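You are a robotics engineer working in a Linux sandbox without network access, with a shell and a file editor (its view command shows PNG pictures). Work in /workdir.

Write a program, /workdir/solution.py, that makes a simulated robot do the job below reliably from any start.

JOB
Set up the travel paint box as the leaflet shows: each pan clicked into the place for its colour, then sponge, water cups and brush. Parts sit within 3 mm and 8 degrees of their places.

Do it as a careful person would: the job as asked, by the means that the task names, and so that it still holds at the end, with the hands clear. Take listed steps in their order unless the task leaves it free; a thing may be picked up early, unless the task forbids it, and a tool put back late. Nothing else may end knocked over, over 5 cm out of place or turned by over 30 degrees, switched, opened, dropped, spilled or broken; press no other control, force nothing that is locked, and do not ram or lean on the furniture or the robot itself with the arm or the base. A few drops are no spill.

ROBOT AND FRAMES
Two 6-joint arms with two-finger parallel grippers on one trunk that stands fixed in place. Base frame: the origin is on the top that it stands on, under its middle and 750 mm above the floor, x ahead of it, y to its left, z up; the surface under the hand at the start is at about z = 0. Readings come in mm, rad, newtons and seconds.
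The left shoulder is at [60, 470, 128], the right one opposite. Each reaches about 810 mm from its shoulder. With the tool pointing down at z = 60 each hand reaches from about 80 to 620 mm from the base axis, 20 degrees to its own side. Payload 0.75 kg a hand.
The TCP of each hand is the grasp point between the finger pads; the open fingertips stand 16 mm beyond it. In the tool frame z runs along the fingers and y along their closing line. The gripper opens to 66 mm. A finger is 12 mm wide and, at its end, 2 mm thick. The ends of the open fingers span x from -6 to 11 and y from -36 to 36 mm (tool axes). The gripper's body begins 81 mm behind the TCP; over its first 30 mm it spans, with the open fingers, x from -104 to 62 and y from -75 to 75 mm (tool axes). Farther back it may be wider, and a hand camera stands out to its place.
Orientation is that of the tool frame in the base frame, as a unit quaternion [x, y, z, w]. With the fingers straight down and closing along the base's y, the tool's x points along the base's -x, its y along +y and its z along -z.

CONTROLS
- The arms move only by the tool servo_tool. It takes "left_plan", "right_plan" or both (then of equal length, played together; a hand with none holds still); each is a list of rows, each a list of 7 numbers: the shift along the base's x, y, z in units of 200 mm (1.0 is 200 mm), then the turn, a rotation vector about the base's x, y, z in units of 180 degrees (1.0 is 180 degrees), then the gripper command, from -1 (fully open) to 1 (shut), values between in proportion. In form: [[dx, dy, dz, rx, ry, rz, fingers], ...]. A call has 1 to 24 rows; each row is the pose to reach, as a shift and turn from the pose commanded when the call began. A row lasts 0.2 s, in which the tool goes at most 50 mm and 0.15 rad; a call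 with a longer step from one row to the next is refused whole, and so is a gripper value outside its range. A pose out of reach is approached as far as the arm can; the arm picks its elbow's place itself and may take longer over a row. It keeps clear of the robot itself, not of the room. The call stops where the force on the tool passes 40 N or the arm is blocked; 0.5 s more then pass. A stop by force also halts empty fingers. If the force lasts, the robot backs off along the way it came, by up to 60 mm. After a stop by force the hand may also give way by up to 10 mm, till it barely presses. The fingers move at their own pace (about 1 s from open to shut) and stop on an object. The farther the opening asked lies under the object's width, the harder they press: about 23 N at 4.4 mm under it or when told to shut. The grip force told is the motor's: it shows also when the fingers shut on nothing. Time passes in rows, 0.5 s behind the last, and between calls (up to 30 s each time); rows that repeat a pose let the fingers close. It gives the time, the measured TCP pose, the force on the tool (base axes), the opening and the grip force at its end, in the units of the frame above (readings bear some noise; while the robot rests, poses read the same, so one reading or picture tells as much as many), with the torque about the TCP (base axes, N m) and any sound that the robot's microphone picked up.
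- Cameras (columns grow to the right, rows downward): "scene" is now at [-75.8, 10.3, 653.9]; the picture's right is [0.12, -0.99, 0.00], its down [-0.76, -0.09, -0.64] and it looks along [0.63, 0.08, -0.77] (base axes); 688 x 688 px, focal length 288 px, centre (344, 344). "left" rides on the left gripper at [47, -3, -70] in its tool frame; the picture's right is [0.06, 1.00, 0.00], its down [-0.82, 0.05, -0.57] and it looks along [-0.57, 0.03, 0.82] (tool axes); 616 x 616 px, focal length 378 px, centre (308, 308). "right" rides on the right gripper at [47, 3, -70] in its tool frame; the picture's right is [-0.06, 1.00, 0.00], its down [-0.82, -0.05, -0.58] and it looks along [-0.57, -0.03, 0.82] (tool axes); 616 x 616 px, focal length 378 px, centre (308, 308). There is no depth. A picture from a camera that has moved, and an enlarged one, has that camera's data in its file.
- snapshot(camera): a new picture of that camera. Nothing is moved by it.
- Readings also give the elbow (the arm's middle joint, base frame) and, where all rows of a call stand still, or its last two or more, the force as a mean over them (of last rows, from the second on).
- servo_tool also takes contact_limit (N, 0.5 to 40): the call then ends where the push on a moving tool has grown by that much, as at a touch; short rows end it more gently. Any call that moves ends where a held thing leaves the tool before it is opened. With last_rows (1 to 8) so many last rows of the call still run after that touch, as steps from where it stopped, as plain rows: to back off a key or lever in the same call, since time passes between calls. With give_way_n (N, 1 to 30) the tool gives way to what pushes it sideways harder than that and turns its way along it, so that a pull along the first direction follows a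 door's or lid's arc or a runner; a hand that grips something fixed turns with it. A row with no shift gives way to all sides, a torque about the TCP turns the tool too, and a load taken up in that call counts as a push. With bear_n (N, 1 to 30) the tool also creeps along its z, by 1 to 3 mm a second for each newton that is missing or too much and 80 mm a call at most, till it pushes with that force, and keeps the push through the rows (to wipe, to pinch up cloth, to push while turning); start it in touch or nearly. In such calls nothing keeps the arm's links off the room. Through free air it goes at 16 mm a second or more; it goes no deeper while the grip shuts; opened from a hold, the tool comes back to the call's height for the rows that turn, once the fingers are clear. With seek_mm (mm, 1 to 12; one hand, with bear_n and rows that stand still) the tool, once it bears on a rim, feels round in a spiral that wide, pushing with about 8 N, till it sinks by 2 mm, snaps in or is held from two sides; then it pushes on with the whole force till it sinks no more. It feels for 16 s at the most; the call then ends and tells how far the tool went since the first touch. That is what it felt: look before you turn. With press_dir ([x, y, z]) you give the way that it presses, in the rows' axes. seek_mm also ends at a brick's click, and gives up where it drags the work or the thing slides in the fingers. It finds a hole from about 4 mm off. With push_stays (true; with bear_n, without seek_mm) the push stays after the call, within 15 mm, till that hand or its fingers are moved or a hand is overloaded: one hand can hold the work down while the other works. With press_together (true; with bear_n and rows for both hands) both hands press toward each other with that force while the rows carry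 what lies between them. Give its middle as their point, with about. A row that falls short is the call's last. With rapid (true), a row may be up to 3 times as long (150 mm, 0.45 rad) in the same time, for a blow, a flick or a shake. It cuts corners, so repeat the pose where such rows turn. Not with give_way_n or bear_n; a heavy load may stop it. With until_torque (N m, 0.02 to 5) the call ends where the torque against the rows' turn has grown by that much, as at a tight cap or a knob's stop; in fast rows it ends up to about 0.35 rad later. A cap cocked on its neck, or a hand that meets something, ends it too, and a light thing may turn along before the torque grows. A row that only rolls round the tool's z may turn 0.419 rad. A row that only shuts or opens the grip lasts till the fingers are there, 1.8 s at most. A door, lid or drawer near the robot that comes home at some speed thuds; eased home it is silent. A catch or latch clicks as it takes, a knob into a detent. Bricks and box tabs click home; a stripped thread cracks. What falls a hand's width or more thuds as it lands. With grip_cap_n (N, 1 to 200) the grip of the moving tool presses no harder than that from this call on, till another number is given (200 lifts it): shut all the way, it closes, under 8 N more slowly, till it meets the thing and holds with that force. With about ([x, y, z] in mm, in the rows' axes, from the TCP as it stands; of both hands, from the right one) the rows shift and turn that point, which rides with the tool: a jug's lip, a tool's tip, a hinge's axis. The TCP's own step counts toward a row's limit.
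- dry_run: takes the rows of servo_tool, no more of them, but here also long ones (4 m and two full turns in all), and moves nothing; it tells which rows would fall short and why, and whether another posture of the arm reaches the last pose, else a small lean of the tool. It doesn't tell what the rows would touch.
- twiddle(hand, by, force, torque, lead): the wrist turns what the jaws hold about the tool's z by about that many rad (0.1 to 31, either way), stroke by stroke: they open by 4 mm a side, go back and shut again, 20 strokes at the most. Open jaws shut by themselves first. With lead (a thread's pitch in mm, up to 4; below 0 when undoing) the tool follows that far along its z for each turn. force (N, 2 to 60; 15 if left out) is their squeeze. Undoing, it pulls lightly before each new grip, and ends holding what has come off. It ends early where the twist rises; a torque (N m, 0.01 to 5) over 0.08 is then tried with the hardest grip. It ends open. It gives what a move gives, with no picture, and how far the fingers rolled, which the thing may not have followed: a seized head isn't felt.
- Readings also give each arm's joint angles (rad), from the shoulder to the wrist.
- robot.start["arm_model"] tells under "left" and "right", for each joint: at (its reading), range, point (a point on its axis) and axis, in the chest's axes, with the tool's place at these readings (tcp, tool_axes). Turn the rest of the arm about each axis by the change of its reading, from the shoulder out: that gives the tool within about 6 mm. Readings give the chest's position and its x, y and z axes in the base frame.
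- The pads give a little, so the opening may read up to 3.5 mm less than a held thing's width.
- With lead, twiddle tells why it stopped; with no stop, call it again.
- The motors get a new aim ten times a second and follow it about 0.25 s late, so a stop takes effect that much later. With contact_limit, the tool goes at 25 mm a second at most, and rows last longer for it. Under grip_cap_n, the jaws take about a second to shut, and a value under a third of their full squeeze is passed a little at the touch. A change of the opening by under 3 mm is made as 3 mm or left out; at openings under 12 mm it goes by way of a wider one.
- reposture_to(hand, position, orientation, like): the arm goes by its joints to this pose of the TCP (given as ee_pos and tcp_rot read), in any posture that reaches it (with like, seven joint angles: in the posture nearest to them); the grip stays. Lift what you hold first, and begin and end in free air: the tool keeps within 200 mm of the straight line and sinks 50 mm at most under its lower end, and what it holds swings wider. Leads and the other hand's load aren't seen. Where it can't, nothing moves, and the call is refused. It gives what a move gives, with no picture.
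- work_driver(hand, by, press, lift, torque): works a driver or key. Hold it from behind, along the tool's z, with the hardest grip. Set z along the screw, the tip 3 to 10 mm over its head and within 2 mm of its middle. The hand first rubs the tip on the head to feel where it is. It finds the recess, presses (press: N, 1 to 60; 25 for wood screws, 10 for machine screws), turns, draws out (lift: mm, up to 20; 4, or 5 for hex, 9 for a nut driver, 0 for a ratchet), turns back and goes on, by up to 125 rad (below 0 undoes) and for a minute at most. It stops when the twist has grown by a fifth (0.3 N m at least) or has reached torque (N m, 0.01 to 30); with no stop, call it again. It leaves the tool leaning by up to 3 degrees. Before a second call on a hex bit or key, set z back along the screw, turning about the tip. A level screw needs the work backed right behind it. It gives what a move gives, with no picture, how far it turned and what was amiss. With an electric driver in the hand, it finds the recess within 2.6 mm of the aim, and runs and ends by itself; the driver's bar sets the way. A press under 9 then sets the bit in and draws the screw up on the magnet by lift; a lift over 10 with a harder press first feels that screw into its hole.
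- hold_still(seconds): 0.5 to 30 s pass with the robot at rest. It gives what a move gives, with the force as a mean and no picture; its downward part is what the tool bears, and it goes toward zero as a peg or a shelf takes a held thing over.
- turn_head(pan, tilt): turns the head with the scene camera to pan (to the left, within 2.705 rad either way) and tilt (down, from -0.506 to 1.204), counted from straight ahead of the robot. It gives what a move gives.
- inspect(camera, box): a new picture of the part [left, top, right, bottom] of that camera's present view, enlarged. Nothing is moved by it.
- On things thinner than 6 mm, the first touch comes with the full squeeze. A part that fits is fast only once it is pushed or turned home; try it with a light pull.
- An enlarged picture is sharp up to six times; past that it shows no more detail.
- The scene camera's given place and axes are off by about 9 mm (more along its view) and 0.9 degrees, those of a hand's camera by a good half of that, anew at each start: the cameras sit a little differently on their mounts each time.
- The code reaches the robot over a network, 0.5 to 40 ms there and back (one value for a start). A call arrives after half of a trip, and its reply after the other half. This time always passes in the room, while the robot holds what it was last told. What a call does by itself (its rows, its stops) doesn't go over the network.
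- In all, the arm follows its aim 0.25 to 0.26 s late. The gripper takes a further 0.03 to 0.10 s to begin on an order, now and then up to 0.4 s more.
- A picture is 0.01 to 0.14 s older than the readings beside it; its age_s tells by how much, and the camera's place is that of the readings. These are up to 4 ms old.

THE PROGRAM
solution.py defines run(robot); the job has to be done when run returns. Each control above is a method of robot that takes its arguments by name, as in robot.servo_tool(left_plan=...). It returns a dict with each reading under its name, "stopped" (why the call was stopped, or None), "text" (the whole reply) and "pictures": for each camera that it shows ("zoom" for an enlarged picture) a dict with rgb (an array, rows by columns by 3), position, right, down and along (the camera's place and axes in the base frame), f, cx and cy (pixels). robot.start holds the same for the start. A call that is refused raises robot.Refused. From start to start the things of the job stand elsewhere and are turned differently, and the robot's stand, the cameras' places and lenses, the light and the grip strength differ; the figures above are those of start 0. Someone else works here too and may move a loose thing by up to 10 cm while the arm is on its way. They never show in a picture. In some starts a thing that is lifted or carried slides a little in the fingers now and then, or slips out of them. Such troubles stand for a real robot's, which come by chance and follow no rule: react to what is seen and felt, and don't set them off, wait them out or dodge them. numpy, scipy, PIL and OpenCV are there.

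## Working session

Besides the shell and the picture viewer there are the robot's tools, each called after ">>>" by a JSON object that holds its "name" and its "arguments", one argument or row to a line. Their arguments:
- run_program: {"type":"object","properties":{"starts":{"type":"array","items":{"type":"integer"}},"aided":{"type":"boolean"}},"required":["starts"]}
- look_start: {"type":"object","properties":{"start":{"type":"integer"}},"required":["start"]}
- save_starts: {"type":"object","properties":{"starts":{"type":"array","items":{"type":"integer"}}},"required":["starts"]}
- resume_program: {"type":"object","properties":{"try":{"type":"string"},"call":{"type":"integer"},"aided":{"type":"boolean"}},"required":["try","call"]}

Start 0 reads:
time: 0.0
left_ee_pos: [347.7, 69.7, 220.7]
left_tcp_rot: [0.001, 1.0, 0.006, -0.004]
left_wrist_force: [0.5, 0.6, -1.1]
left_torque: [-0.01, -0.03, 0.02]
left_finger_gap: 66.0
left_finger_force: 0.0
left_joint angles: [0.948, 0.529, 0.0, 0.829, 0.0, 1.799, 0.946]
left_elbow: [178.1, 305.0, 357.1]
right_ee_pos: [305.0, -180.5, 255.8]
right_tcp_rot: [-0.001, 1.0, -0.004, -0.003]
right_wrist_force: [-0.3, 0.3, -0.2]
right_torque: [0.03, 0.01, 0.01]
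right_finger_gap: 66.0
right_finger_force: 0.0
right_joint angles: [0.869, 0.079, 0.0, 1.381, 0.0, 1.693, 0.867]
right_elbow: [114.0, -406.1, 422.1]
chest position: [0.1, -0.1, 128.0]
chest axes: [[1.0, 0.0004, 0.0], [-0.0004, 1.0, 0.0], [0.0, 0.0, 1.0]]
head pan, tilt: [0.12, 0.878]
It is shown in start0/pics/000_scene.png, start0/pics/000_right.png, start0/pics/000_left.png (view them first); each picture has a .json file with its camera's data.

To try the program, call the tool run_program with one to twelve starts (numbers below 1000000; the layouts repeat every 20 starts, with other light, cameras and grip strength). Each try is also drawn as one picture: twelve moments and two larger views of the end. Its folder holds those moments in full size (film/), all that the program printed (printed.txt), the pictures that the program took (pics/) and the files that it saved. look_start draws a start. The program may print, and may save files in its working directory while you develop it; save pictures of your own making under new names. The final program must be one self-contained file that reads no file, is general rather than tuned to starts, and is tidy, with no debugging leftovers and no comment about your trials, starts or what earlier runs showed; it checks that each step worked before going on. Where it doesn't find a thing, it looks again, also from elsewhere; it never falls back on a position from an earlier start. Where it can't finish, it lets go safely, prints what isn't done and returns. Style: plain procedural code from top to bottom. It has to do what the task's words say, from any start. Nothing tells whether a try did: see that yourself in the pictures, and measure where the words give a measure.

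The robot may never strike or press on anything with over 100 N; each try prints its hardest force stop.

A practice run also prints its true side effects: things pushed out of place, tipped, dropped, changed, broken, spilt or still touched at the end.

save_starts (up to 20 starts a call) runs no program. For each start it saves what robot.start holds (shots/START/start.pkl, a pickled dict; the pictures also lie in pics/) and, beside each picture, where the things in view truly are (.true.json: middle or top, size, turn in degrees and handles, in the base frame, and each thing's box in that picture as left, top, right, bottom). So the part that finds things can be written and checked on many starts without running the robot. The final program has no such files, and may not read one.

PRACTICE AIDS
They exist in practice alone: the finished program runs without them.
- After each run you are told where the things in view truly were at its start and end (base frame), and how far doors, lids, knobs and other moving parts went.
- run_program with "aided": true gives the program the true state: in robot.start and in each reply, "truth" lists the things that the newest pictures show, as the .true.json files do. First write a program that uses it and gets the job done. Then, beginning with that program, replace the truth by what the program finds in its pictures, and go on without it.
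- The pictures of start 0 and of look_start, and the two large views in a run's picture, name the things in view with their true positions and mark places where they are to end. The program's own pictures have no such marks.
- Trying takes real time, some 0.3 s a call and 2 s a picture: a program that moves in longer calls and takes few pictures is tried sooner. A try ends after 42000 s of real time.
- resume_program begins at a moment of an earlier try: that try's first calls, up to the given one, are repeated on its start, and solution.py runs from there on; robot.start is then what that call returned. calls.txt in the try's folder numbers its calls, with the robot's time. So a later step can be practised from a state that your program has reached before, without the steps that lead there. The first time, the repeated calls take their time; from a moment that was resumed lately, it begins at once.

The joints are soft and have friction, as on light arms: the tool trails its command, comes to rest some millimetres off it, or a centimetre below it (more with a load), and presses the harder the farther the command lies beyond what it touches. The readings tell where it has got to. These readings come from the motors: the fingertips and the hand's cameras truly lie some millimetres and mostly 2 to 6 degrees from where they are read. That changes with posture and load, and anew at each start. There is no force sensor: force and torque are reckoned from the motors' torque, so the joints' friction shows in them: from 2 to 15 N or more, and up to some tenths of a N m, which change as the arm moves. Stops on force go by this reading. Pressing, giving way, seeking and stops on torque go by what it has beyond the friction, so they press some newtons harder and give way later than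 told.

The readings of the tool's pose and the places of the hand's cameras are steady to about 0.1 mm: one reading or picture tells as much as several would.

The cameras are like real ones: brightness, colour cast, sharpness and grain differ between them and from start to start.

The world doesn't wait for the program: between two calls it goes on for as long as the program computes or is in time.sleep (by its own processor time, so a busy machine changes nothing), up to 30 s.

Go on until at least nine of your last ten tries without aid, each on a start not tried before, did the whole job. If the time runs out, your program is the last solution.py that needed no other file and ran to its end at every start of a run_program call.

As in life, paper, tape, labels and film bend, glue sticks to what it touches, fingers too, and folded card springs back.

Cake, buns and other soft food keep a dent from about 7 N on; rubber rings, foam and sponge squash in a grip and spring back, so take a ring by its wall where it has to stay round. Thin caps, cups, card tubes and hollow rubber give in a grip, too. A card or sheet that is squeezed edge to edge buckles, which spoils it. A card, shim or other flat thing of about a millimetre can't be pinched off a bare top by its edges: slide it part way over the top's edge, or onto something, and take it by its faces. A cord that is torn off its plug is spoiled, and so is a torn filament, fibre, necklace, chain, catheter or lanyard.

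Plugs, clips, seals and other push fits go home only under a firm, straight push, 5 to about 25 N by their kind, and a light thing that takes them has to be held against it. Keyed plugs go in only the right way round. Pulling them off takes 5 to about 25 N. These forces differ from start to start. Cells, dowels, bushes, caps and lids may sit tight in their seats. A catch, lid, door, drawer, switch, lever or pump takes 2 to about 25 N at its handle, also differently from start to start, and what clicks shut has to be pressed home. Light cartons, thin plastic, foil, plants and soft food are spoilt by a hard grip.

```bash
cd /workdir; ls -laR . | head -50; cat start0/pics/*.json; nproc; free -g; python3 -c "import cv2, scipy, numpy; print(cv2.__version__, scipy.__version__, numpy.__version__)"
```

```text
.:
total 16
drwxr-xr-x  4 agent agent 4096 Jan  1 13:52 .
drwxr-xr-x 22 root  root  4096 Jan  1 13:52 ..
drwxr-xr-x  2 agent agent 4096 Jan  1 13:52 pics
drwxr-xr-x  3 agent agent 4096 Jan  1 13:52 start0

./pics:
total 8
drwxr-xr-x 2 agent agent 4096 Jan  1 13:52 .
drwxr-xr-x 4 agent agent 4096 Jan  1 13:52 ..

./start0:
total 12
drwxr-xr-x 3 agent agent 4096 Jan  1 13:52 .
drwxr-xr-x 4 agent agent 4096 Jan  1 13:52 ..
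drwxr-xr-x 2 agent agent 4096 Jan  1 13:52 pics

./start0/pics:
total 1712
drwxr-xr-x 2 agent agent   4096 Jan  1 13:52 .
drwxr-xr-x 3 agent agent   4096 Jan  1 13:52 ..
-rw-r--r-- 1 agent agent    194 Jan  1  1970 000_left.json
-rw-r--r-- 1 agent agent 502246 Jan  1  1970 000_left.png
-rw-r--r-- 1 agent agent    197 Jan  1  1970 000_right.json
-rw-r--r-- 1 agent agent 468457 Jan  1  1970 000_right.png
-rw-r--r-- 1 agent agent    194 Jan  1  1970 000_scene.json
-rw-r--r-- 1 agent agent 754823 Jan  1  1970 000_scene.png
{"position": [301.5, 66.2, 291.3], "right": [-0.0582, 0.9982, 0.0132], "down": [0.8212, 0.0405, 0.5692], "along": [0.5677, 0.0439, -0.8221], "f": 377.7, "cx": 308.0, "cy": 308.0, "age_s": 0.048}{"position": [257.9, -176.4, 325.4], "right": [0.0592, 0.9982, -0.009], "down": [0.8203, -0.0434, 0.5703], "along": [0.5689, -0.0411, -0.8214], "f": 377.7, "cx": 308.0, "cy": 308.0, "age_s": 0.046}{"position": [-75.8, 10.3, 653.9], "right": [0.1214, -0.9926, 0.0], "down": [-0.7639, -0.0934, -0.6386], "along": [0.6339, 0.0775, -0.7695], "f": 288.5, "cx": 344.0, "cy": 344.0, "age_s": 0.037}2
               total        used        free      shared  buff/cache   available
Mem:               3           0           3           0           0           3
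Swap:              0           0           0
4.12.0 1.16.1 2.3.5
```

View /workdir/start0/pics/000_scene.png

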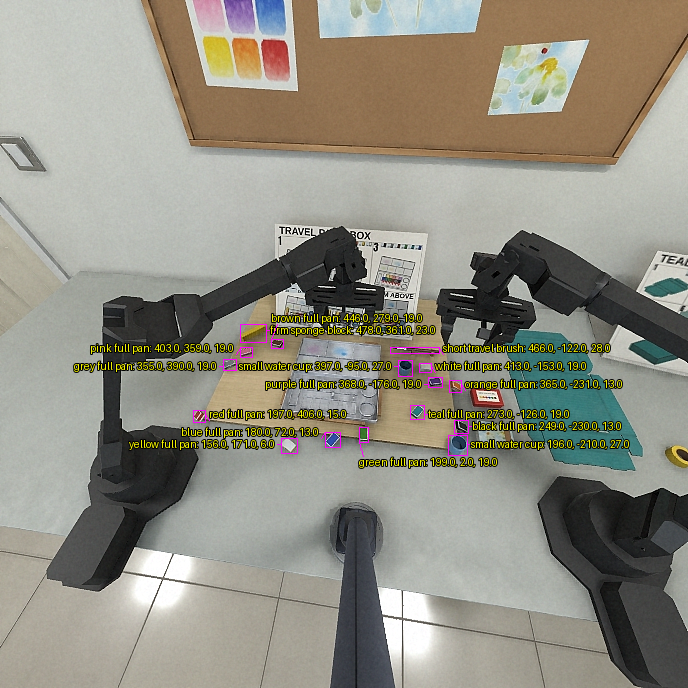

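View /workdir/start0/pics/000_right.png

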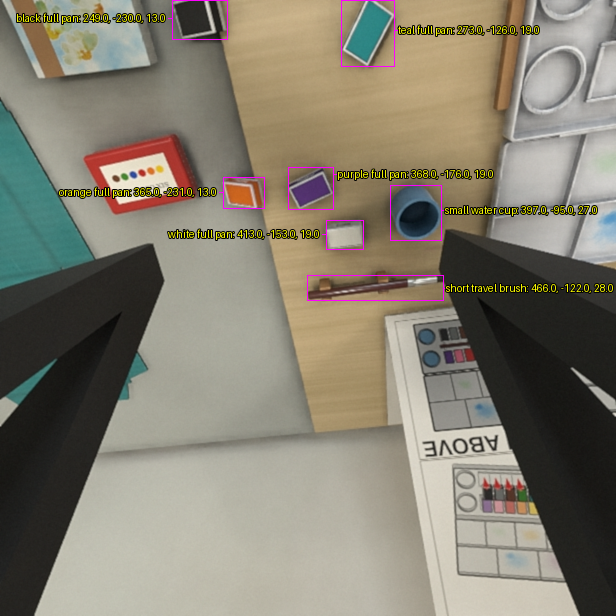

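View /workdir/start0/pics/000_left.png

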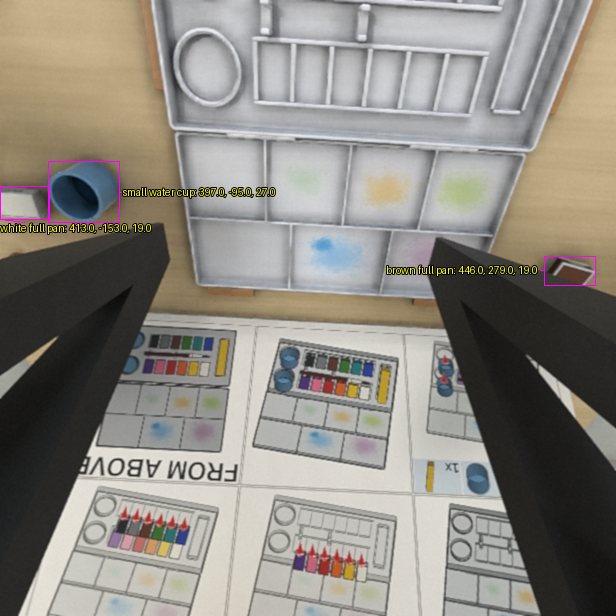

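>>> {"name": "save_starts", "arguments": {
  "starts": [0,1,2,3,4,5,6,7,8,9,10,11,12,13,14,15,16,17,18,19]
}}

```text
shots/0: start.pkl, pics/000_scene.true.json, pics/000_right.true.json, pics/000_left.true.json
shots/1: start.pkl, pics/000_scene.true.json, pics/000_right.true.json, pics/000_left.true.json
shots/2: start.pkl, pics/000_scene.true.json, pics/000_right.true.json, pics/000_left.true.json
shots/3: start.pkl, pics/000_scene.true.json, pics/000_right.true.json, pics/000_left.true.json
shots/4: start.pkl, pics/000_scene.true.json, pics/000_right.true.json, pics/000_left.true.json
shots/5: start.pkl, pics/000_scene.true.json, pics/000_right.true.json, pics/000_left.true.json
shots/6: start.pkl, pics/000_scene.true.json, pics/000_right.true.json, pics/000_left.true.json
shots/7: start.pkl, pics/000_scene.true.json, pics/000_right.true.json, pics/000_left.true.json
shots/8: start.pkl, pics/000_scene.true.json, pics/000_right.true.json, pics/000_left.true.json
shots/9: start.pkl, pics/000_scene.true.json, pics/000_right.true.json, pics/000_left.true.json
shots/10: start.pkl, pics/000_scene.true.json, pics/000_right.true.json, pics/000_left.true.json
shots/11: start.pkl, pics/000_scene.true.json, pics/000_right.true.json, pics/000_left.true.json
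shots/12: start.pkl, pics/000_scene.true.json, pics/000_right.true.json, pics/000_left.true.json
shots/13: start.pkl, pics/000_scene.true.json, pics/000_right.true.json, pics/000_left.true.json
shots/14: start.pkl, pics/000_scene.true.json, pics/000_right.true.json, pics/000_left.true.json
shots/15: start.pkl, pics/000_scene.true.json, pics/000_right.true.json, pics/000_left.true.json
shots/16: start.pkl, pics/000_scene.true.json, pics/000_right.true.json, pics/000_left.true.json
shots/17: start.pkl, pics/000_scene.true.json, pics/000_right.true.json, pics/000_left.true.json
shots/18: start.pkl, pics/000_scene.true.json, pics/000_right.true.json, pics/000_left.true.json
shots/19: start.pkl, pics/000_scene.true.json, pics/000_right.true.json, pics/000_left.true.json
```

>>> {"name": "look_start", "arguments": {
  "start": 1
}}

```text
time: 0.0
left_ee_pos: [336.9, 110.1, 221.4]
left_tcp_rot: [0.0, 1.0, 0.005, -0.004]
left_wrist_force: [0.0, -0.5, -0.3]
left_torque: [0.02, -0.03, -0.01]
left_finger_gap: 66.0
left_finger_force: 0.1
left_joint angles: [0.916, 0.347, 0.0, 1.119, 0.0, 1.688, 0.915]
left_elbow: [156.0, 345.1, 390.0]
right_ee_pos: [328.4, -131.5, 222.1]
right_tcp_rot: [-0.001, 1.0, -0.003, -0.004]
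right_wrist_force: [0.1, 0.0, -0.6]
right_torque: [-0.03, 0.01, 0.01]
right_finger_gap: 66.0
right_finger_force: 0.1
right_joint angles: [0.899, 0.262, 0.0, 1.246, 0.003, 1.646, 0.897]
right_elbow: [144.0, -364.0, 402.0]
chest position: [-0.0, 0.2, 128.0]
chest axes: [[1.0, 0.0, 0.0], [0.0, 1.0, 0.0], [0.0, 0.0, 1.0]]
head pan, tilt: [0.298, 1.03]
pictures: runs/002_start1/pics/000_scene.png, runs/002_start1/pics/000_right.png, runs/002_start1/pics/000_left.png
```

```bash
cd /workdir; ls shots/0 shots/0/pics; python3 -c "
import pickle,json,pprint
s=pickle.load(open('shots/0/start.pkl','rb'))
for k,v in s.items():
    if k=='pictures':
        for c,p in v.items(): print(c,{a:(b if a!='rgb' else b.shape) for a,b in p.items()})
    else: print(k, v)
"; cat shots/0/pics/000_scene.true.json
```

```text
shots/0:
pics
start.pkl

shots/0/pics:
000_left.json
000_left.png
000_left.true.json
000_right.json
000_right.png
000_right.true.json
000_scene.json
000_scene.png
000_scene.true.json
stopped None
text time: 0.0
left_ee_pos: [347.7, 69.7, 220.7]
left_tcp_rot: [0.001, 1.0, 0.006, -0.004]
left_wrist_force: [0.5, 0.6, -1.1]
left_torque: [-0.01, -0.03, 0.02]
left_finger_gap: 66.0
left_finger_force: 0.0
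left_joint angles: [0.948, 0.529, 0.0, 0.829, 0.0, 1.799, 0.946]
left_elbow: [178.1, 305.0, 357.1]
right_ee_pos: [305.0, -180.5, 255.8]
right_tcp_rot: [-0.001, 1.0, -0.004, -0.003]
right_wrist_force: [-0.3, 0.3, -0.2]
right_torque: [0.03, 0.01, 0.01]
right_finger_gap: 66.0
right_finger_force: 0.0
right_joint angles: [0.869, 0.079, 0.0, 1.381, 0.0, 1.693, 0.867]
right_elbow: [114.0, -406.1, 422.1]
chest position: [0.1, -0.1, 128.0]
chest axes: [[1.0, 0.0004, 0.0], [-0.0004, 1.0, 0.0], [0.0, 0.0, 1.0]]
head pan, tilt: [0.12, 0.878]
time 0.0
left_ee_pos [347.7, 69.7, 220.7]
left_tcp_rot [0.001, 1.0, 0.006, -0.004]
left_wrist_force [0.5, 0.6, -1.1]
left_torque [-0.01, -0.03, 0.02]
left_finger_gap 66.0
left_finger_force 0.0
left_joint angles [0.948, 0.529, 0.0, 0.829, 0.0, 1.799, 0.946]
left_elbow [178.1, 305.0, 357.1]
right_ee_pos [305.0, -180.5, 255.8]
right_tcp_rot [-0.001, 1.0, -0.004, -0.003]
right_wrist_force [-0.3, 0.3, -0.2]
right_torque [0.03, 0.01, 0.01]
right_finger_gap 66.0
right_finger_force 0.0
right_joint angles [0.869, 0.079, 0.0, 1.381, 0.0, 1.693, 0.867]
right_elbow [114.0, -406.1, 422.1]
chest position [0.1, -0.1, 128.0]
chest axes [[1.0, 0.0004, 0.0], [-0.0004, 1.0, 0.0], [0.0, 0.0, 1.0]]
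head pan, tilt [0.12, 0.878]
scene {'position': array([-75.8,  10.3, 653.9]), 'right': array([ 0.1214, -0.9926,  0.    ]), 'down': array([-0.7639, -0.0934, -0.6386]), 'along': array([ 0.6339,  0.0775, -0.7695]), 'f': 288.5, 'cx': 344.0, 'cy': 344.0, 'age_s': 0.037, 'rgb': (688, 688, 3)}
right {'position': array([ 257.9, -176.4,  325.4]), 'right': array([ 0.0592,  0.9982, -0.009 ]), 'down': array([ 0.8203, -0.0434,  0.5703]), 'along': array([ 0.5689, -0.0411, -0.8214]), 'f': 377.7, 'cx': 308.0, 'cy': 308.0, 'age_s': 0.046, 'rgb': (616, 616, 3)}
left {'position': array([301.5,  66.2, 291.3]), 'right': array([-0.0582,  0.9982,  0.0132]), 'down': array([0.8212, 0.0405, 0.5692]), 'along': array([ 0.5677,  0.0439, -0.8221]), 'f': 377.7, 'cx': 308.0, 'cy': 308.0, 'age_s': 0.048, 'rgb': (616, 616, 3)}
arm_model {'left': {'at': [0.94824, 0.52936, 0.0, 0.82816, -0.00052, 1.79874, 0.94562], 'range': [[-3.05433, 3.05433], [-1.81514, 1.22173], [0.0, 0.0], [0.03491, 3.10669], [-3.05433, 3.05433], [-1.8326, 2.19911], [-3.05433, 3.05433]], 'point': [[60.0, 470.0, -48.0], [60.0, 470.0, 0.0], [60.0, 470.0, 0.0], [178.3, 305.2, 228.9], [292.3, 146.4, 271.2], [349.3, 67.0, 292.4], [348.5, 68.3, 187.6]], 'axis': [[0.0, 0.0, -1.0], [0.8124, 0.5831, 0.0], [0.0, 0.0, 0.0], [0.8124, 0.5831, 0.0], [-0.5699, 0.794, -0.2116], [0.8123, 0.5832, 0.0005], [0.0081, -0.0122, 0.9999]], 'slides': [False, False, False, False, False, False, False], 'tcp': [347.8, 69.4, 92.7], 'tool_axes': [[-1.0, 0.0017, 0.0074], [0.0017, 0.9999, 0.0122], [-0.0073, 0.0122, -0.9999]]}, 'right': {'at': [0.86935, 0.07924, 0.0, 1.38038, -0.00017, 1.69297, 0.86778], 'range': [[-3.05433, 3.05433], [-1.81514, 1.22173], [0.0, 0.0], [0.03491, 3.10669], [-3.05433, 3.05433], [-1.8326, 2.19911], [-3.05433, 3.05433]], 'point': [[60.0, -470.0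, -48.0], [60.0, -470.0, 0.0], [60.0, -470.0, 0.0], [113.6, -406.5, 294.4], [241.9, -254.7, 316.6], [306.0, -178.8, 327.7], [305.3, -179.7, 222.9]], 'axis': [[0.0, 0.0, 1.0], [-0.7639, 0.6454, 0.0], [0.0, 0.0, 0.0], [-0.7639, 0.6454, 0.0], [0.6414, 0.7592, 0.1109], [-0.7639, 0.6454, -0.0003], [-0.0069, -0.0086, -0.9999]], 'slides': [False, False, False, False, False, False, False], 'tcp': [304.7, -180.5, 127.9], 'tool_axes': [[-1.0, -0.0007, 0.0061], [-0.0007, 1.0, -0.0086], [-0.0061, -0.0086, -0.9999]]}}
{"time_s": 0.0, "things": [{"name": "firm sponge block", "centre": [478.0, 361.0, 23.0], "size": [16.0, 76.0, 20.0], "yaw": -134.0, "tilt": 0, "foot_top_z": [13.0, 33.0], "box": [240, 324, 266, 342]}, {"name": "small water cup", "centre": [397.0, -95.0, 27.0], "size": [34.0, 34.0, 29.0], "yaw": -90.0, "tilt": 0, "foot_top_z": [13.0, 42.0], "box": [398, 360, 412, 376]}, {"name": "small water cup", "centre": [196.0, -210.0, 27.0], "size": [34.0, 34.0, 29.0], "yaw": 40.0, "tilt": 0, "foot_top_z": [13.0, 42.0], "box": [448, 435, 467, 455]}, {"name": "short travel brush", "centre": [466.0, -122.0, 28.0], "size": [142.0, 9.0, 9.0], "yaw": -90.0, "tilt": 9, "foot_top_z": [23.0, 33.0], "box": [390, 347, 439, 353]}, {"name": "white full pan", "centre": [413.0, -153.0, 19.0], "size": [19.0, 30.0, 12.0], "yaw": 179.0, "tilt": 0, "foot_top_z": [13.0, 25.0], "box": [419, 363, 431, 372]}, {"name": "yellow full pan", "centre": [156.0, 171.0, 6.0], "size": [19.0, 30.0, 12.0], "yaw": -30.0, "tilt": 180, "foot_top_z": [0.0, 12.0], "box": [281, 438, 297, 453]}, {"name": "orange full pan", "centre": [365.0, -231.0, 13.0], "size": [19.0, 30.0, 12.0], "yaw": 178.0, "tilt": 32, "foot_top_z": [0.0, 26.0], "box": [449, 380, 461, 392]}, {"name": "red full pan", "centre": [197.0, 406.0, 15.0], "size":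 [19.0, 30.0, 12.0], "yaw": -22.0, "tilt": 39, "foot_top_z": [0.0, 31.0], "box": [193, 410, 205, 422]}, {"name": "pink full pan", "centre": [403.0, 359.0, 19.0], "size": [19.0, 30.0, 12.0], "yaw": 30.0, "tilt": 0, "foot_top_z": [13.0, 25.0], "box": [240, 347, 252, 357]}, {"name": "purple full pan", "centre": [368.0, -176.0, 19.0], "size": [19.0, 30.0, 12.0], "yaw": 17.0, "tilt": 0, "foot_top_z": [13.0, 25.0], "box": [428, 377, 442, 387]}, {"name": "blue full pan", "centre": [180.0, 72.0, 13.0], "size": [19.0, 30.0, 12.0], "yaw": -122.0, "tilt": 27, "foot_top_z": [0.0, 27.0], "box": [325, 432, 340, 447]}, {"name": "teal full pan", "centre": [273.0, -126.0, 19.0], "size": [19.0, 30.0, 12.0], "yaw": -126.0, "tilt": 0, "foot_top_z": [13.0, 25.0], "box": [410, 405, 424, 419]}, {"name": "green full pan", "centre": [199.0, 2.0, 19.0], "size": [19.0, 30.0, 12.0], "yaw": 93.0, "tilt": 0, "foot_top_z": [13.0, 25.0], "box": [359, 427, 368, 442]}, {"name": "brown full pan", "centre": [446.0, 279.0, 19.0], "size": [19.0, 30.0, 12.0], "yaw": -13.0, "tilt": 0, "foot_top_z": [13.0, 25.0], "box": [271, 339, 283, 348]}, {"name": "grey full pan", "centre": [355.0, 390.0, 19.0], "size": [19.0, 30.0, 12.0], "yaw": 37.0, "tilt": 0, "foot_top_z": [13.0, 25.0], "box": [223, 359, 236, 370]}, {"name": "black full pan", "centre": [249.0, -230.0, 13.0], "size": [19.0, 30.0, 12.0], "yaw": 0.0, "tilt": 34, "foot_top_z": [0.0, 26.0], "box": [454, 420, 468, 433]}]}
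```

View /workdir/runs/002_start1/pics/000_scene.png

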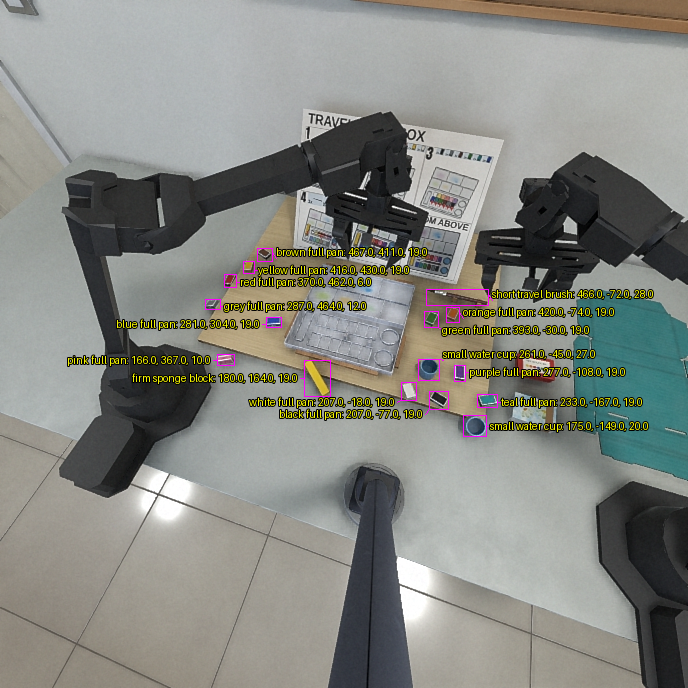

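```bash
cd /workdir; cat > stats.py <<'E'
import json,pickle
for s in range(20):
    th={}
    for c in ('scene','left','right'):
        for t in json.load(open(f'shots/{s}/pics/000_{c}.true.json'))['things']:
            th[(t['name'],tuple(t['centre']))]=t
    st=pickle.load(open(f'shots/{s}/start.pkl','rb'))
    print('== start',s,len(th),st['left_ee_pos'],st['right_ee_pos'],st['head pan, tilt'],st['pictures']['scene']['position'])
    for k,t in sorted(th.items()):
        flag = '' if t['tilt']==0 and t['foot_top_z'][0]>=12 else '   <<<'
        if flag or 'pan' not in t['name']: print('   ',t['name'],t['centre'],t['size'],t['yaw'],t['tilt'],t['foot_top_z'],flag, {a:b for a,b in t.items() if a not in('name','centre','size','yaw','tilt','foot_top_z','box')} or '')
E
python3 stats.py
```

```text
== start 0 16 [347.7, 69.7, 220.7] [305.0, -180.5, 255.8] [0.12, 0.878] [-75.8  10.3 653.9]
    black full pan [249.0, -230.0, 13.0] [19.0, 30.0, 12.0] 0.0 34 [0.0, 26.0]    <<< 
    blue full pan [180.0, 72.0, 13.0] [19.0, 30.0, 12.0] -122.0 27 [0.0, 27.0]    <<< 
    firm sponge block [478.0, 361.0, 23.0] [16.0, 76.0, 20.0] -134.0 0 [13.0, 33.0]  
    orange full pan [365.0, -231.0, 13.0] [19.0, 30.0, 12.0] 178.0 32 [0.0, 26.0]    <<< 
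    red full pan [197.0, 406.0, 15.0] [19.0, 30.0, 12.0] -22.0 39 [0.0, 31.0]    <<< 
    short travel brush [466.0, -122.0, 28.0] [142.0, 9.0, 9.0] -90.0 9 [23.0, 33.0]    <<< 
    small water cup [196.0, -210.0, 27.0] [34.0, 34.0, 29.0] 40.0 0 [13.0, 42.0]  
    small water cup [397.0, -95.0, 27.0] [34.0, 34.0, 29.0] -90.0 0 [13.0, 42.0]  
    yellow full pan [156.0, 171.0, 6.0] [19.0, 30.0, 12.0] -30.0 180 [0.0, 12.0]    <<< 
== start 1 16 [336.9, 110.1, 221.4] [328.4, -131.5, 222.1] [0.298, 1.03] [-88.9  21.9 641.8]
    firm sponge block [180.0, 164.0, 19.0] [16.0, 76.0, 20.0] 136.0 18 [0.0, 38.0]    <<< 
    grey full pan [287.0, 464.0, 12.0] [19.0, 30.0, 12.0] -1.0 27 [0.0, 24.0]    <<< 
    pink full pan [166.0, 367.0, 10.0] [19.0, 30.0, 12.0] -33.0 90 [0.0, 19.0]    <<< 
    red full pan [370.0, 462.0, 6.0] [19.0, 30.0, 12.0] 96.0 0 [0.0, 12.0]    <<< 
    short travel brush [466.0, -72.0, 28.0] [142.0, 9.0, 9.0] -90.0 9 [23.0, 33.0]    <<< 
    small water cup [175.0, -149.0, 20.0] [34.0, 34.0, 29.0] 74.0 27 [-2.0, 43.0]    <<< 
    small water cup [261.0, -45.0, 27.0] [34.0, 34.0, 29.0] 55.0 0 [13.0, 42.0]  
== start 2 16 [337.8, 108.0, 259.4] [317.6, -156.7, 222.4] [0.176, 0.948] [-80.9  14.  648.1]
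    black full pan [175.0, -53.0, 10.0] [19.0, 30.0, 12.0] 145.0 90 [0.0, 19.0]    <<< 
    firm sponge block [367.0, 395.0, 23.0] [16.0, 76.0, 20.0] 68.0 0 [13.0, 33.0]  
    short travel brush [466.0, -122.0, 28.0] [142.0, 9.0, 9.0] -90.0 9 [23.0, 33.0]    <<< 
    small water cup [199.0, -102.0, 27.0] [34.0, 34.0, 29.0] -96.0 0 [13.0, 42.0]  
    small water cup [268.0, -70.0, 27.0] [34.0, 34.0, 29.0] 75.0 0 [13.0, 42.0]  
== start 3 16 [325.0, 140.9, 222.4] [266.0, -116.2, 278.1] [0.208, 1.012] [-86.   15.6 643. ]
    firm sponge block [427.0, 371.0, 23.0] [16.0, 76.0, 20.0] -112.0 0 [13.0, 33.0]  
    grey full pan [208.0, 406.0, 16.0] [19.0, 30.0, 12.0] 23.0 40 [0.0, 31.0]    <<< 
    purple full pan [171.0, 21.0, 10.0] [19.0, 30.0, 12.0] 76.0 90 [0.0, 19.0]    <<< 
    red full pan [340.0, 413.0, 6.0] [19.0, 30.0, 12.0] 79.0 0 [0.0, 12.0]    <<< 
    short travel brush [466.0, -122.0, 28.0] [142.0, 9.0, 9.0] -90.0 9 [23.0, 33.0]    <<< 
    small water cup [157.0, -140.0, 17.0] [34.0, 34.0, 29.0] 88.0 90 [-7.0, 41.0]    <<< 
    small water cup [393.0, -164.0, 27.0] [34.0, 34.0, 29.0] -127.0 0 [13.0, 42.0]  
== start 4 16 [336.9, 109.1, 221.5] [305.6, -178.6, 276.2] [0.176, 1.026] [-86.5  13.1 642.1]
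    black full pan [208.0, -239.0, 6.0] [19.0, 30.0, 12.0] 14.0 0 [0.0, 12.0]    <<< 
    blue full pan [425.0, 419.0, 10.0] [19.0, 30.0, 12.0] 126.0 90 [0.0, 19.0]    <<< 
    firm sponge block [440.0, 301.0, 23.0] [16.0, 76.0, 20.0] -169.0 0 [13.0, 33.0]  
    green full pan [177.0, -91.0, 12.0] [19.0, 30.0, 12.0] -122.0 24 [0.0, 25.0]    <<< 
    grey full pan [171.0, 108.0, 10.0] [19.0, 30.0, 12.0] 0.0 90 [0.0, 19.0]    <<< 
    orange full pan [167.0, -50.0, 10.0] [19.0, 30.0, 12.0] -167.0 90 [0.0, 19.0]    <<< 
    short travel brush [466.0, -122.0, 28.0] [142.0, 9.0, 9.0] -90.0 9 [23.0, 33.0]    <<< 
    small water cup [273.0, -182.0, 27.0] [34.0, 34.0, 29.0] 90.0 0 [13.0, 42.0]  
    small water cup [427.0, -65.0, 27.0] [34.0, 34.0, 29.0] 77.0 0 [13.0, 42.0]  
    teal full pan [433.0, -241.0, 6.0] [19.0, 30.0, 12.0] -178.0 0 [0.0, 12.0]    <<< 
== start 5 16 [349.9, 57.7, 220.6] [364.7, -204.5, 222.4] [0.101, 0.92] [-78.2   8.2 650.3]
    black full pan [292.0, -227.0, 15.0] [19.0, 30.0, 12.0] -26.0 36 [0.0, 30.0]    <<< 
    brown full pan [181.0, 385.0, 6.0] [19.0, 30.0, 12.0] -179.0 0 [0.0, 12.0]    <<< 
    firm sponge block [452.0, 314.0, 23.0] [16.0, 76.0, 20.0] -150.0 0 [13.0, 33.0]  
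    grey full pan [177.0, 208.0, 12.0] [19.0, 30.0, 12.0] 124.0 24 [0.0, 25.0]    <<< 
    orange full pan [420.0, -233.0, 6.0] [19.0, 30.0, 12.0] -101.0 0 [0.0, 12.0]    <<< 
    pink full pan [178.0, 105.0, 12.0] [19.0, 30.0, 12.0] -90.0 28 [0.0, 24.0]    <<< 
    short travel brush [466.0, -122.0, 28.0] [142.0, 9.0, 9.0] -90.0 9 [23.0, 33.0]    <<< 
    small water cup [353.0, -189.0, 27.0] [34.0, 34.0, 29.0] 68.0 0 [13.0, 42.0]  
    small water cup [404.0, -52.0, 27.0] [34.0, 34.0, 29.0] -92.0 0 [13.0, 42.0]  
== start 6 16 [331.4, 125.6, 221.1] [317.2, -156.7, 221.7] [0.096, 0.883] [-75.8   8.1 653.5]
    firm sponge block [471.0, 359.0, 23.0] [16.0, 76.0, 20.0] -134.0 0 [13.0, 33.0]  
    green full pan [338.0, -234.0, 12.0] [19.0, 30.0, 12.0] -3.0 28 [0.0, 25.0]    <<< 
    pink full pan [179.0, 120.0, 10.0] [19.0, 30.0, 12.0] -167.0 90 [0.0, 19.0]    <<< 
    red full pan [389.0, 422.0, 10.0] [19.0, 30.0, 12.0] 141.0 90 [0.0, 19.0]    <<< 
    short travel brush [466.0, -122.0, 28.0] [142.0, 9.0, 9.0] -90.0 9 [23.0, 33.0]    <<< 
    small water cup [245.0, -126.0, 27.0] [34.0, 34.0, 29.0] -49.0 0 [13.0, 42.0]  
    small water cup [427.0, -146.0, 27.0] [34.0, 34.0, 29.0] 95.0 0 [13.0, 42.0]  
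== start 7 16 [316.0, 161.5, 291.3] [332.5, -121.4, 221.7] [0.227, 1.021] [-86.8  16.8 642.5]
    firm sponge block [378.0, 299.0, 23.0] [16.0, 76.0, 20.0] 173.0 0 [13.0, 33.0]  
    green full pan [410.0, -240.0, 10.0] [19.0, 30.0, 12.0] -149.0 90 [0.0, 19.0]    <<< 
    pink full pan [174.0, 229.0, 10.0] [19.0, 30.0, 12.0] -47.0 90 [0.0, 19.0]    <<< 
    purple full pan [179.0, 159.0, 12.0] [19.0, 30.0, 12.0] 91.0 29 [0.0, 25.0]    <<< 
    short travel brush [466.0, -122.0, 28.0] [142.0, 9.0, 9.0] -90.0 9 [23.0, 33.0]    <<< 
    small water cup [299.0, -88.0, 27.0] [34.0, 34.0, 29.0] 137.0 0 [13.0, 42.0]  
    small water cup [370.0, -141.0, 27.0] [34.0, 34.0, 29.0] -178.0 0 [13.0, 42.0]  
    teal full pan [174.0, -11.0, 6.0] [19.0, 30.0, 12.0] 6.0 0 [0.0, 12.0]    <<< 
    yellow full pan [246.0, 413.0, 6.0] [19.0, 30.0, 12.0] 92.0 0 [0.0, 12.0]    <<< 
== start 8 16 [395.7, 469.5, 203.8] [291.5, -364.3, 342.4] [0.01, 0.942] [-79.4   0.8 648.5]
    firm sponge block [169.0, 204.0, 8.0] [16.0, 76.0, 20.0] -167.0 90 [0.0, 16.0]    <<< 
    orange full pan [379.0, -328.0, 14.0] [19.0, 30.0, 12.0] -180.0 37 [0.0, 27.0]    <<< 
    pink full pan [181.0, 315.0, 6.0] [19.0, 30.0, 12.0] 148.0 0 [0.0, 12.0]    <<< 
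    short travel brush [467.0, -222.0, 28.0] [142.0, 9.0, 9.0] -90.0 9 [23.0, 33.0]    <<< 
    small water cup [406.0, -255.0, 27.0] [34.0, 34.0, 29.0] -61.0 0 [13.0, 42.0]  
    small water cup [535.0, -299.0, 27.0] [34.0, 34.0, 29.0] -126.0 0 [13.0, 42.0]  
    teal full pan [183.0, -330.0, 6.0] [19.0, 30.0, 12.0] -135.0 0 [0.0, 12.0]    <<< 
== start 9 16 [348.1, 65.4, 220.9] [349.1, -315.9, 275.2] [0.051, 1.093] [-90.6   3.5 637.3]
    firm sponge block [467.0, 221.0, 23.0] [16.0, 76.0, 20.0] 135.0 0 [13.0, 33.0]  
    red full pan [173.0, 297.0, 10.0] [19.0, 30.0, 12.0] 175.0 90 [0.0, 19.0]    <<< 
    short travel brush [466.0, -222.0, 28.0] [142.0, 9.0, 9.0] -90.0 9 [23.0, 33.0]    <<< 
    small water cup [196.0, -231.0, 27.0] [34.0, 34.0, 29.0] -56.0 0 [13.0, 42.0]  
    small water cup [425.0, -182.0, 27.0] [34.0, 34.0, 29.0] -173.0 0 [13.0, 42.0]  
== start 10 16 [341.0, 98.2, 221.3] [301.1, -186.9, 273.6] [0.143, 1.084] [-90.5  10.  637.8]
    firm sponge block [420.0, 248.0, 23.0] [16.0, 76.0, 20.0] 91.0 0 [13.0, 33.0]  
    orange full pan [394.0, -243.0, 10.0] [19.0, 30.0, 12.0] 86.0 90 [0.0, 19.0]    <<< 
    short travel brush [466.0, -122.0, 28.0] [142.0, 9.0, 9.0] -90.0 9 [23.0, 33.0]    <<< 
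    small water cup [306.0, -169.0, 27.0] [34.0, 34.0, 29.0] 7.0 0 [13.0, 42.0]  
    small water cup [343.0, -64.0, 27.0] [34.0, 34.0, 29.0] -174.0 0 [13.0, 42.0]  
    white full pan [186.0, 37.0, 15.0] [19.0, 30.0, 12.0] 56.0 39 [0.0, 31.0]    <<< 
== start 11 16 [344.6, 83.6, 220.5] [336.0, -250.2, 275.0] [0.202, 0.962] [-82.3  16.  647. ]
    black full pan [433.0, -232.0, 12.0] [19.0, 30.0, 12.0] 0.0 29 [0.0, 25.0]    <<< 
    brown full pan [410.0, 412.0, 6.0] [19.0, 30.0, 12.0] 80.0 0 [0.0, 12.0]    <<< 
    firm sponge block [465.0, 263.0, 23.0] [16.0, 76.0, 20.0] -40.0 0 [13.0, 33.0]  
    pink full pan [170.0, 374.0, 10.0] [19.0, 30.0, 12.0] 32.0 90 [0.0, 19.0]    <<< 
    short travel brush [466.0, -122.0, 28.0] [142.0, 9.0, 9.0] -90.0 9 [23.0, 33.0]    <<< 
    small water cup [353.0, -77.0, 27.0] [34.0, 34.0, 29.0] 71.0 0 [13.0, 42.0]  
    small water cup [419.0, -146.0, 27.0] [34.0, 34.0, 29.0] -14.0 0 [13.0, 42.0]  
== start 12 16 [281.9, 69.9, 268.7] [301.3, -185.1, 265.0] [0.026, 0.983] [-82.2   1.9 645.3]
    firm sponge block [206.0, 315.0, 19.0] [16.0, 76.0, 20.0] 165.0 14 [0.0, 38.0]    <<< 
    purple full pan [181.0, 55.0, 13.0] [19.0, 30.0, 12.0] 88.0 33 [0.0, 26.0]    <<< 
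    red full pan [280.0, 319.0, 10.0] [19.0, 30.0, 12.0] 130.0 90 [0.0, 19.0]    <<< 
    short travel brush [467.0, -222.0, 28.0] [142.0, 9.0, 9.0] -90.0 9 [23.0, 33.0]    <<< 
    small water cup [259.0, -205.0, 27.0] [34.0, 34.0, 29.0] 84.0 0 [13.0, 42.0]  
    small water cup [414.0, -336.0, 20.0] [34.0, 34.0, 29.0] 65.0 29 [-3.0, 44.0]    <<< 
    teal full pan [208.0, -345.0, 10.0] [19.0, 30.0, 12.0] 104.0 90 [0.0, 19.0]    <<< 
== start 13 16 [328.5, 133.2, 245.8] [362.9, -208.5, 221.9] [0.188, 0.949] [-81.3  15.  647.9]
    black full pan [173.0, -204.0, 10.0] [19.0, 30.0, 12.0] 32.0 90 [0.0, 19.0]    <<< 
    firm sponge block [463.0, 356.0, 23.0] [16.0, 76.0, 20.0] -176.0 0 [13.0, 33.0]  
    orange full pan [229.0, -235.0, 6.0] [19.0, 30.0, 12.0] -98.0 0 [0.0, 12.0]    <<< 
    purple full pan [177.0, 165.0, 10.0] [19.0, 30.0, 12.0] -146.0 90 [0.0, 19.0]    <<< 
    red full pan [333.0, 411.0, 13.0] [19.0, 30.0, 12.0] 49.0 29 [0.0, 26.0]    <<< 
    short travel brush [466.0, -122.0, 28.0] [142.0, 9.0, 9.0] -90.0 9 [23.0, 33.0]    <<< 
    small water cup [213.0, -70.0, 27.0] [34.0, 34.0, 29.0] 141.0 0 [13.0, 42.0]  
    small water cup [327.0, -234.0, 21.0] [34.0, 34.0, 29.0] -165.0 31 [-3.0, 44.0]    <<< 
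== start 14 16 [395.1, 470.6, 204.2] [369.7, -425.5, 306.8] [0.002, 0.965] [-8.100e+01  2.000e-01  6.468e+02]
    blue full pan [170.0, 77.0, 6.0] [19.0, 30.0, 12.0] -64.0 0 [0.0, 12.0]    <<< 
    firm sponge block [174.0, 301.0, 8.0] [16.0, 76.0, 20.0] 156.0 90 [0.0, 16.0]    <<< 
    short travel brush [467.0, -222.0, 28.0] [142.0, 9.0, 9.0] -90.0 9 [23.0, 33.0]    <<< 
    small water cup [260.0, -304.0, 27.0] [34.0, 34.0, 29.0] -25.0 0 [13.0, 42.0]  
    small water cup [408.0, -171.0, 27.0] [34.0, 34.0, 29.0] -23.0 0 [13.0, 42.0]  
    teal full pan [181.0, -177.0, 13.0] [19.0, 30.0, 12.0] 111.0 29 [0.0, 27.0]    <<< 
== start 15 16 [343.6, 88.3, 221.2] [326.1, -138.8, 275.1] [-0.003, 1.14] [-9.360e+01 -3.000e-01  6.326e+02]
    black full pan [187.0, -26.0, 16.0] [19.0, 30.0, 12.0] 68.0 44 [0.0, 33.0]    <<< 
    firm sponge block [349.0, 254.0, 23.0] [16.0, 76.0, 20.0] 135.0 0 [13.0, 33.0]  
    pink full pan [182.0, 21.0, 13.0] [19.0, 30.0, 12.0] -88.0 35 [0.0, 27.0]    <<< 
    short travel brush [466.0, -122.0, 28.0] [142.0, 9.0, 9.0] -90.0 9 [23.0, 33.0]    <<< 
    small water cup [299.0, -216.0, 27.0] [34.0, 34.0, 29.0] 84.0 0 [13.0, 42.0]  
    small water cup [321.0, -86.0, 27.0] [34.0, 34.0, 29.0] -2.0 0 [13.0, 42.0]  
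== start 16 16 [289.9, 0.9, 220.4] [309.1, -282.1, 273.3] [-0.099, 1.089] [-90.6  -6.9 637.5]
    firm sponge block [333.0, 307.0, 20.0] [16.0, 76.0, 20.0] -125.0 25 [0.0, 41.0]    <<< 
    orange full pan [396.0, -325.0, 16.0] [19.0, 30.0, 12.0] 27.0 41 [0.0, 32.0]    <<< 
    short travel brush [466.0, -222.0, 28.0] [142.0, 9.0, 9.0] -90.0 9 [23.0, 33.0]    <<< 
    small water cup [152.0, -152.0, 17.0] [34.0, 34.0, 29.0] -85.0 90 [-7.0, 41.0]    <<< 
    small water cup [509.0, -267.0, 27.0] [34.0, 34.0, 29.0] -113.0 0 [13.0, 42.0]  
== start 17 16 [323.0, 145.2, 221.7] [368.2, -199.1, 222.5] [0.086, 0.939] [-79.5   6.9 648.8]
    blue full pan [411.0, 406.0, 15.0] [19.0, 30.0, 12.0] -41.0 40 [0.0, 31.0]    <<< 
    firm sponge block [356.0, 375.0, 23.0] [16.0, 76.0, 20.0] 166.0 0 [13.0, 33.0]  
    green full pan [184.0, 91.0, 14.0] [19.0, 30.0, 12.0] -89.0 39 [0.0, 28.0]    <<< 
    grey full pan [179.0, 177.0, 13.0] [19.0, 30.0, 12.0] -114.0 26 [0.0, 26.0]    <<< 
    short travel brush [466.0, -122.0, 28.0] [142.0, 9.0, 9.0] -90.0 9 [23.0, 33.0]    <<< 
    small water cup [202.0, -180.0, 27.0] [34.0, 34.0, 29.0] 78.0 0 [13.0, 42.0]  
    small water cup [379.0, -123.0, 27.0] [34.0, 34.0, 29.0] -142.0 0 [13.0, 42.0]  
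    yellow full pan [170.0, 276.0, 10.0] [19.0, 30.0, 12.0] -150.0 90 [0.0, 19.0]    <<< 
== start 18 16 [337.3, 110.1, 257.8] [275.3, -91.1, 271.1] [0.148, 0.883] [-76.3  12.5 653.5]
    black full pan [196.0, -235.0, 10.0] [19.0, 30.0, 12.0] 74.0 90 [0.0, 19.0]    <<< 
    brown full pan [185.0, 292.0, 15.0] [19.0, 30.0, 12.0] 72.0 38 [0.0, 30.0]    <<< 
    firm sponge block [461.0, 330.0, 23.0] [16.0, 76.0, 20.0] -66.0 0 [13.0, 33.0]  
    green full pan [162.0, 72.0, 6.0] [19.0, 30.0, 12.0] 5.0 180 [0.0, 12.0]    <<< 
    short travel brush [466.0, -122.0, 28.0] [142.0, 9.0, 9.0] -90.0 9 [23.0, 33.0]    <<< 
    small water cup [378.0, -70.0, 27.0] [34.0, 34.0, 29.0] -169.0 0 [13.0, 42.0]  
    small water cup [414.0, -209.0, 27.0] [34.0, 34.0, 29.0] -79.0 0 [13.0, 42.0]  
    white full pan [169.0, -17.0, 10.0] [19.0, 30.0, 12.0] 17.0 90 [0.0, 19.0]    <<< 
== start 19 16 [344.1, 85.7, 257.0] [309.8, -171.1, 265.6] [0.171, 1.031] [-86.9  12.6 641.7]
    black full pan [226.0, -240.0, 10.0] [19.0, 30.0, 12.0] -87.0 90 [0.0, 19.0]    <<< 
    blue full pan [183.0, 123.0, 13.0] [19.0, 30.0, 12.0] 90.0 36 [0.0, 27.0]    <<< 
    brown full pan [177.0, 338.0, 10.0] [19.0, 30.0, 12.0] -176.0 90 [0.0, 19.0]    <<< 
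    firm sponge block [243.0, 423.0, 8.0] [16.0, 76.0, 20.0] 145.0 90 [0.0, 16.0]    <<< 
    green full pan [296.0, -235.0, 12.0] [19.0, 30.0, 12.0] -8.0 27 [0.0, 24.0]    <<< 
    purple full pan [176.0, 1.0, 6.0] [19.0, 30.0, 12.0] -90.0 0 [0.0, 12.0]    <<< 
    short travel brush [466.0, -122.0, 28.0] [142.0, 9.0, 9.0] -90.0 9 [23.0, 33.0]    <<< 
    small water cup [157.0, -90.0, 17.0] [34.0, 34.0, 29.0] -87.0 90 [-4.0, 39.0]    <<< 
    small water cup [264.0, -111.0, 27.0] [34.0, 34.0, 29.0] 170.0 0 [13.0, 42.0]  
    teal full pan [358.0, -245.0, 10.0] [19.0, 30.0, 12.0] 113.0 90 [0.0, 19.0]    <<< 
    yellow full pan [180.0, 244.0, 13.0] [19.0, 30.0, 12.0] 136.0 29 [0.0, 27.0]    <<< 
```

```bash
cd /workdir; cat > lib0.py <<'E'
import numpy as np, time, pickle
from scipy.spatial.transform import Rotation as Rot
DOWN = np.array([[-1.,0,0],[0,1,0],[0,0,-1]])
S={}
def rz(a): return Rot.from_rotvec([0,0,a]).as_matrix()
def init(robot):
    S['r']=robot; S['last']=robot.start
    for h in ('left','right'):
        S[h]=dict(p=np.array(robot.start[h+'_ee_pos'],float),R=Rot.from_quat(robot.start[h+'_tcp_rot']).as_matrix(),g=-1.)
def meas(h):
    r=S['last']; return np.array(r[h+'_ee_pos']),Rot.from_quat(r[h+'_tcp_rot']).as_matrix()
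def move(h,p=None,R=None,g=None,step=40,hold=0,**kw):
    c=S[h]
    p=c['p'] if p is None else np.array(p,float); R=c['R'] if R is None else R; g=c['g'] if g is None else g
    while True:
        d=p-c['p']; rv=Rot.from_matrix(R@c['R'].T).as_rotvec()
        n=max(1,int(np.ceil(max(np.linalg.norm(d)/step,np.linalg.norm(rv)/0.14))))
        m=min(n,24-hold)
        rows=[list(d*(i+1)/n/200)+list(rv*(i+1)/n/np.pi)+[g] for i in range(m)]
        rows+= [rows[-1]]*hold
        r=S['r'].servo_tool(**{h+'_plan':rows},**kw); S['last']=r
        c['p']=c['p']+d*m/n; c['R']=Rot.from_rotvec(rv*m/n).as_matrix()@c['R']; c['g']=g
        if m==n or r['stopped']: break
    pm,Rm=meas(h)
    print(h,'cmd',np.round(c['p'],1),'err',np.round(pm-c['p'],1),'roterr',np.round(np.degrees(Rot.from_matrix(Rm@c['R'].T).as_rotvec()),1),'F',r[h+'_wrist_force'],'gap',r[h+'_finger_gap'],r['stopped'],'t',r['time'],list(r.get('pictures',{})))
    return r
E
cat lib0.py > solution.py; cat >> solution.py <<'E'
def run(robot):
    init(robot)
    r=move('left',[300,420,260],DOWN)
    print(r['text'])
    move('right',[300,-420,260],DOWN)
    r=robot.snapshot(camera='scene'); print(r['text'])
    p=r['pictures']['scene']
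    def proj(X):
        d=np.array(X)-p['position']; z=d@p['along']
        return np.array([p['cx']+p['f']*(d@p['right'])/z,p['cy']+p['f']*(d@p['down'])/z])
    for X,w in (([560,90,130],90),([300,90,20],60),([300,90,20],160)):
        u=proj(X)
        r=robot.inspect(camera='scene',box=[int(u[0]-w),int(u[1]-w),int(u[0]+w),int(u[1]+w)])
        print(r['text'], {k:(v if k!='rgb' else v.shape) for k,v in r['pictures']['zoom'].items()})
    tilt=Rot.from_rotvec([0,np.radians(35),0]).as_matrix()
    move('left',[300,90,200],tilt@DOWN)
    robot.snapshot(camera='left')
    move('left',[300,90,120],tilt@DOWN)
    robot.snapshot(camera='left')
    move('left',[300,90,120],DOWN)
    robot.snapshot(camera='left')
    move('left',[300,90,70],DOWN,g=1,hold=4)
    robot.snapshot(camera='left')
E
```

```text
(no output)
```

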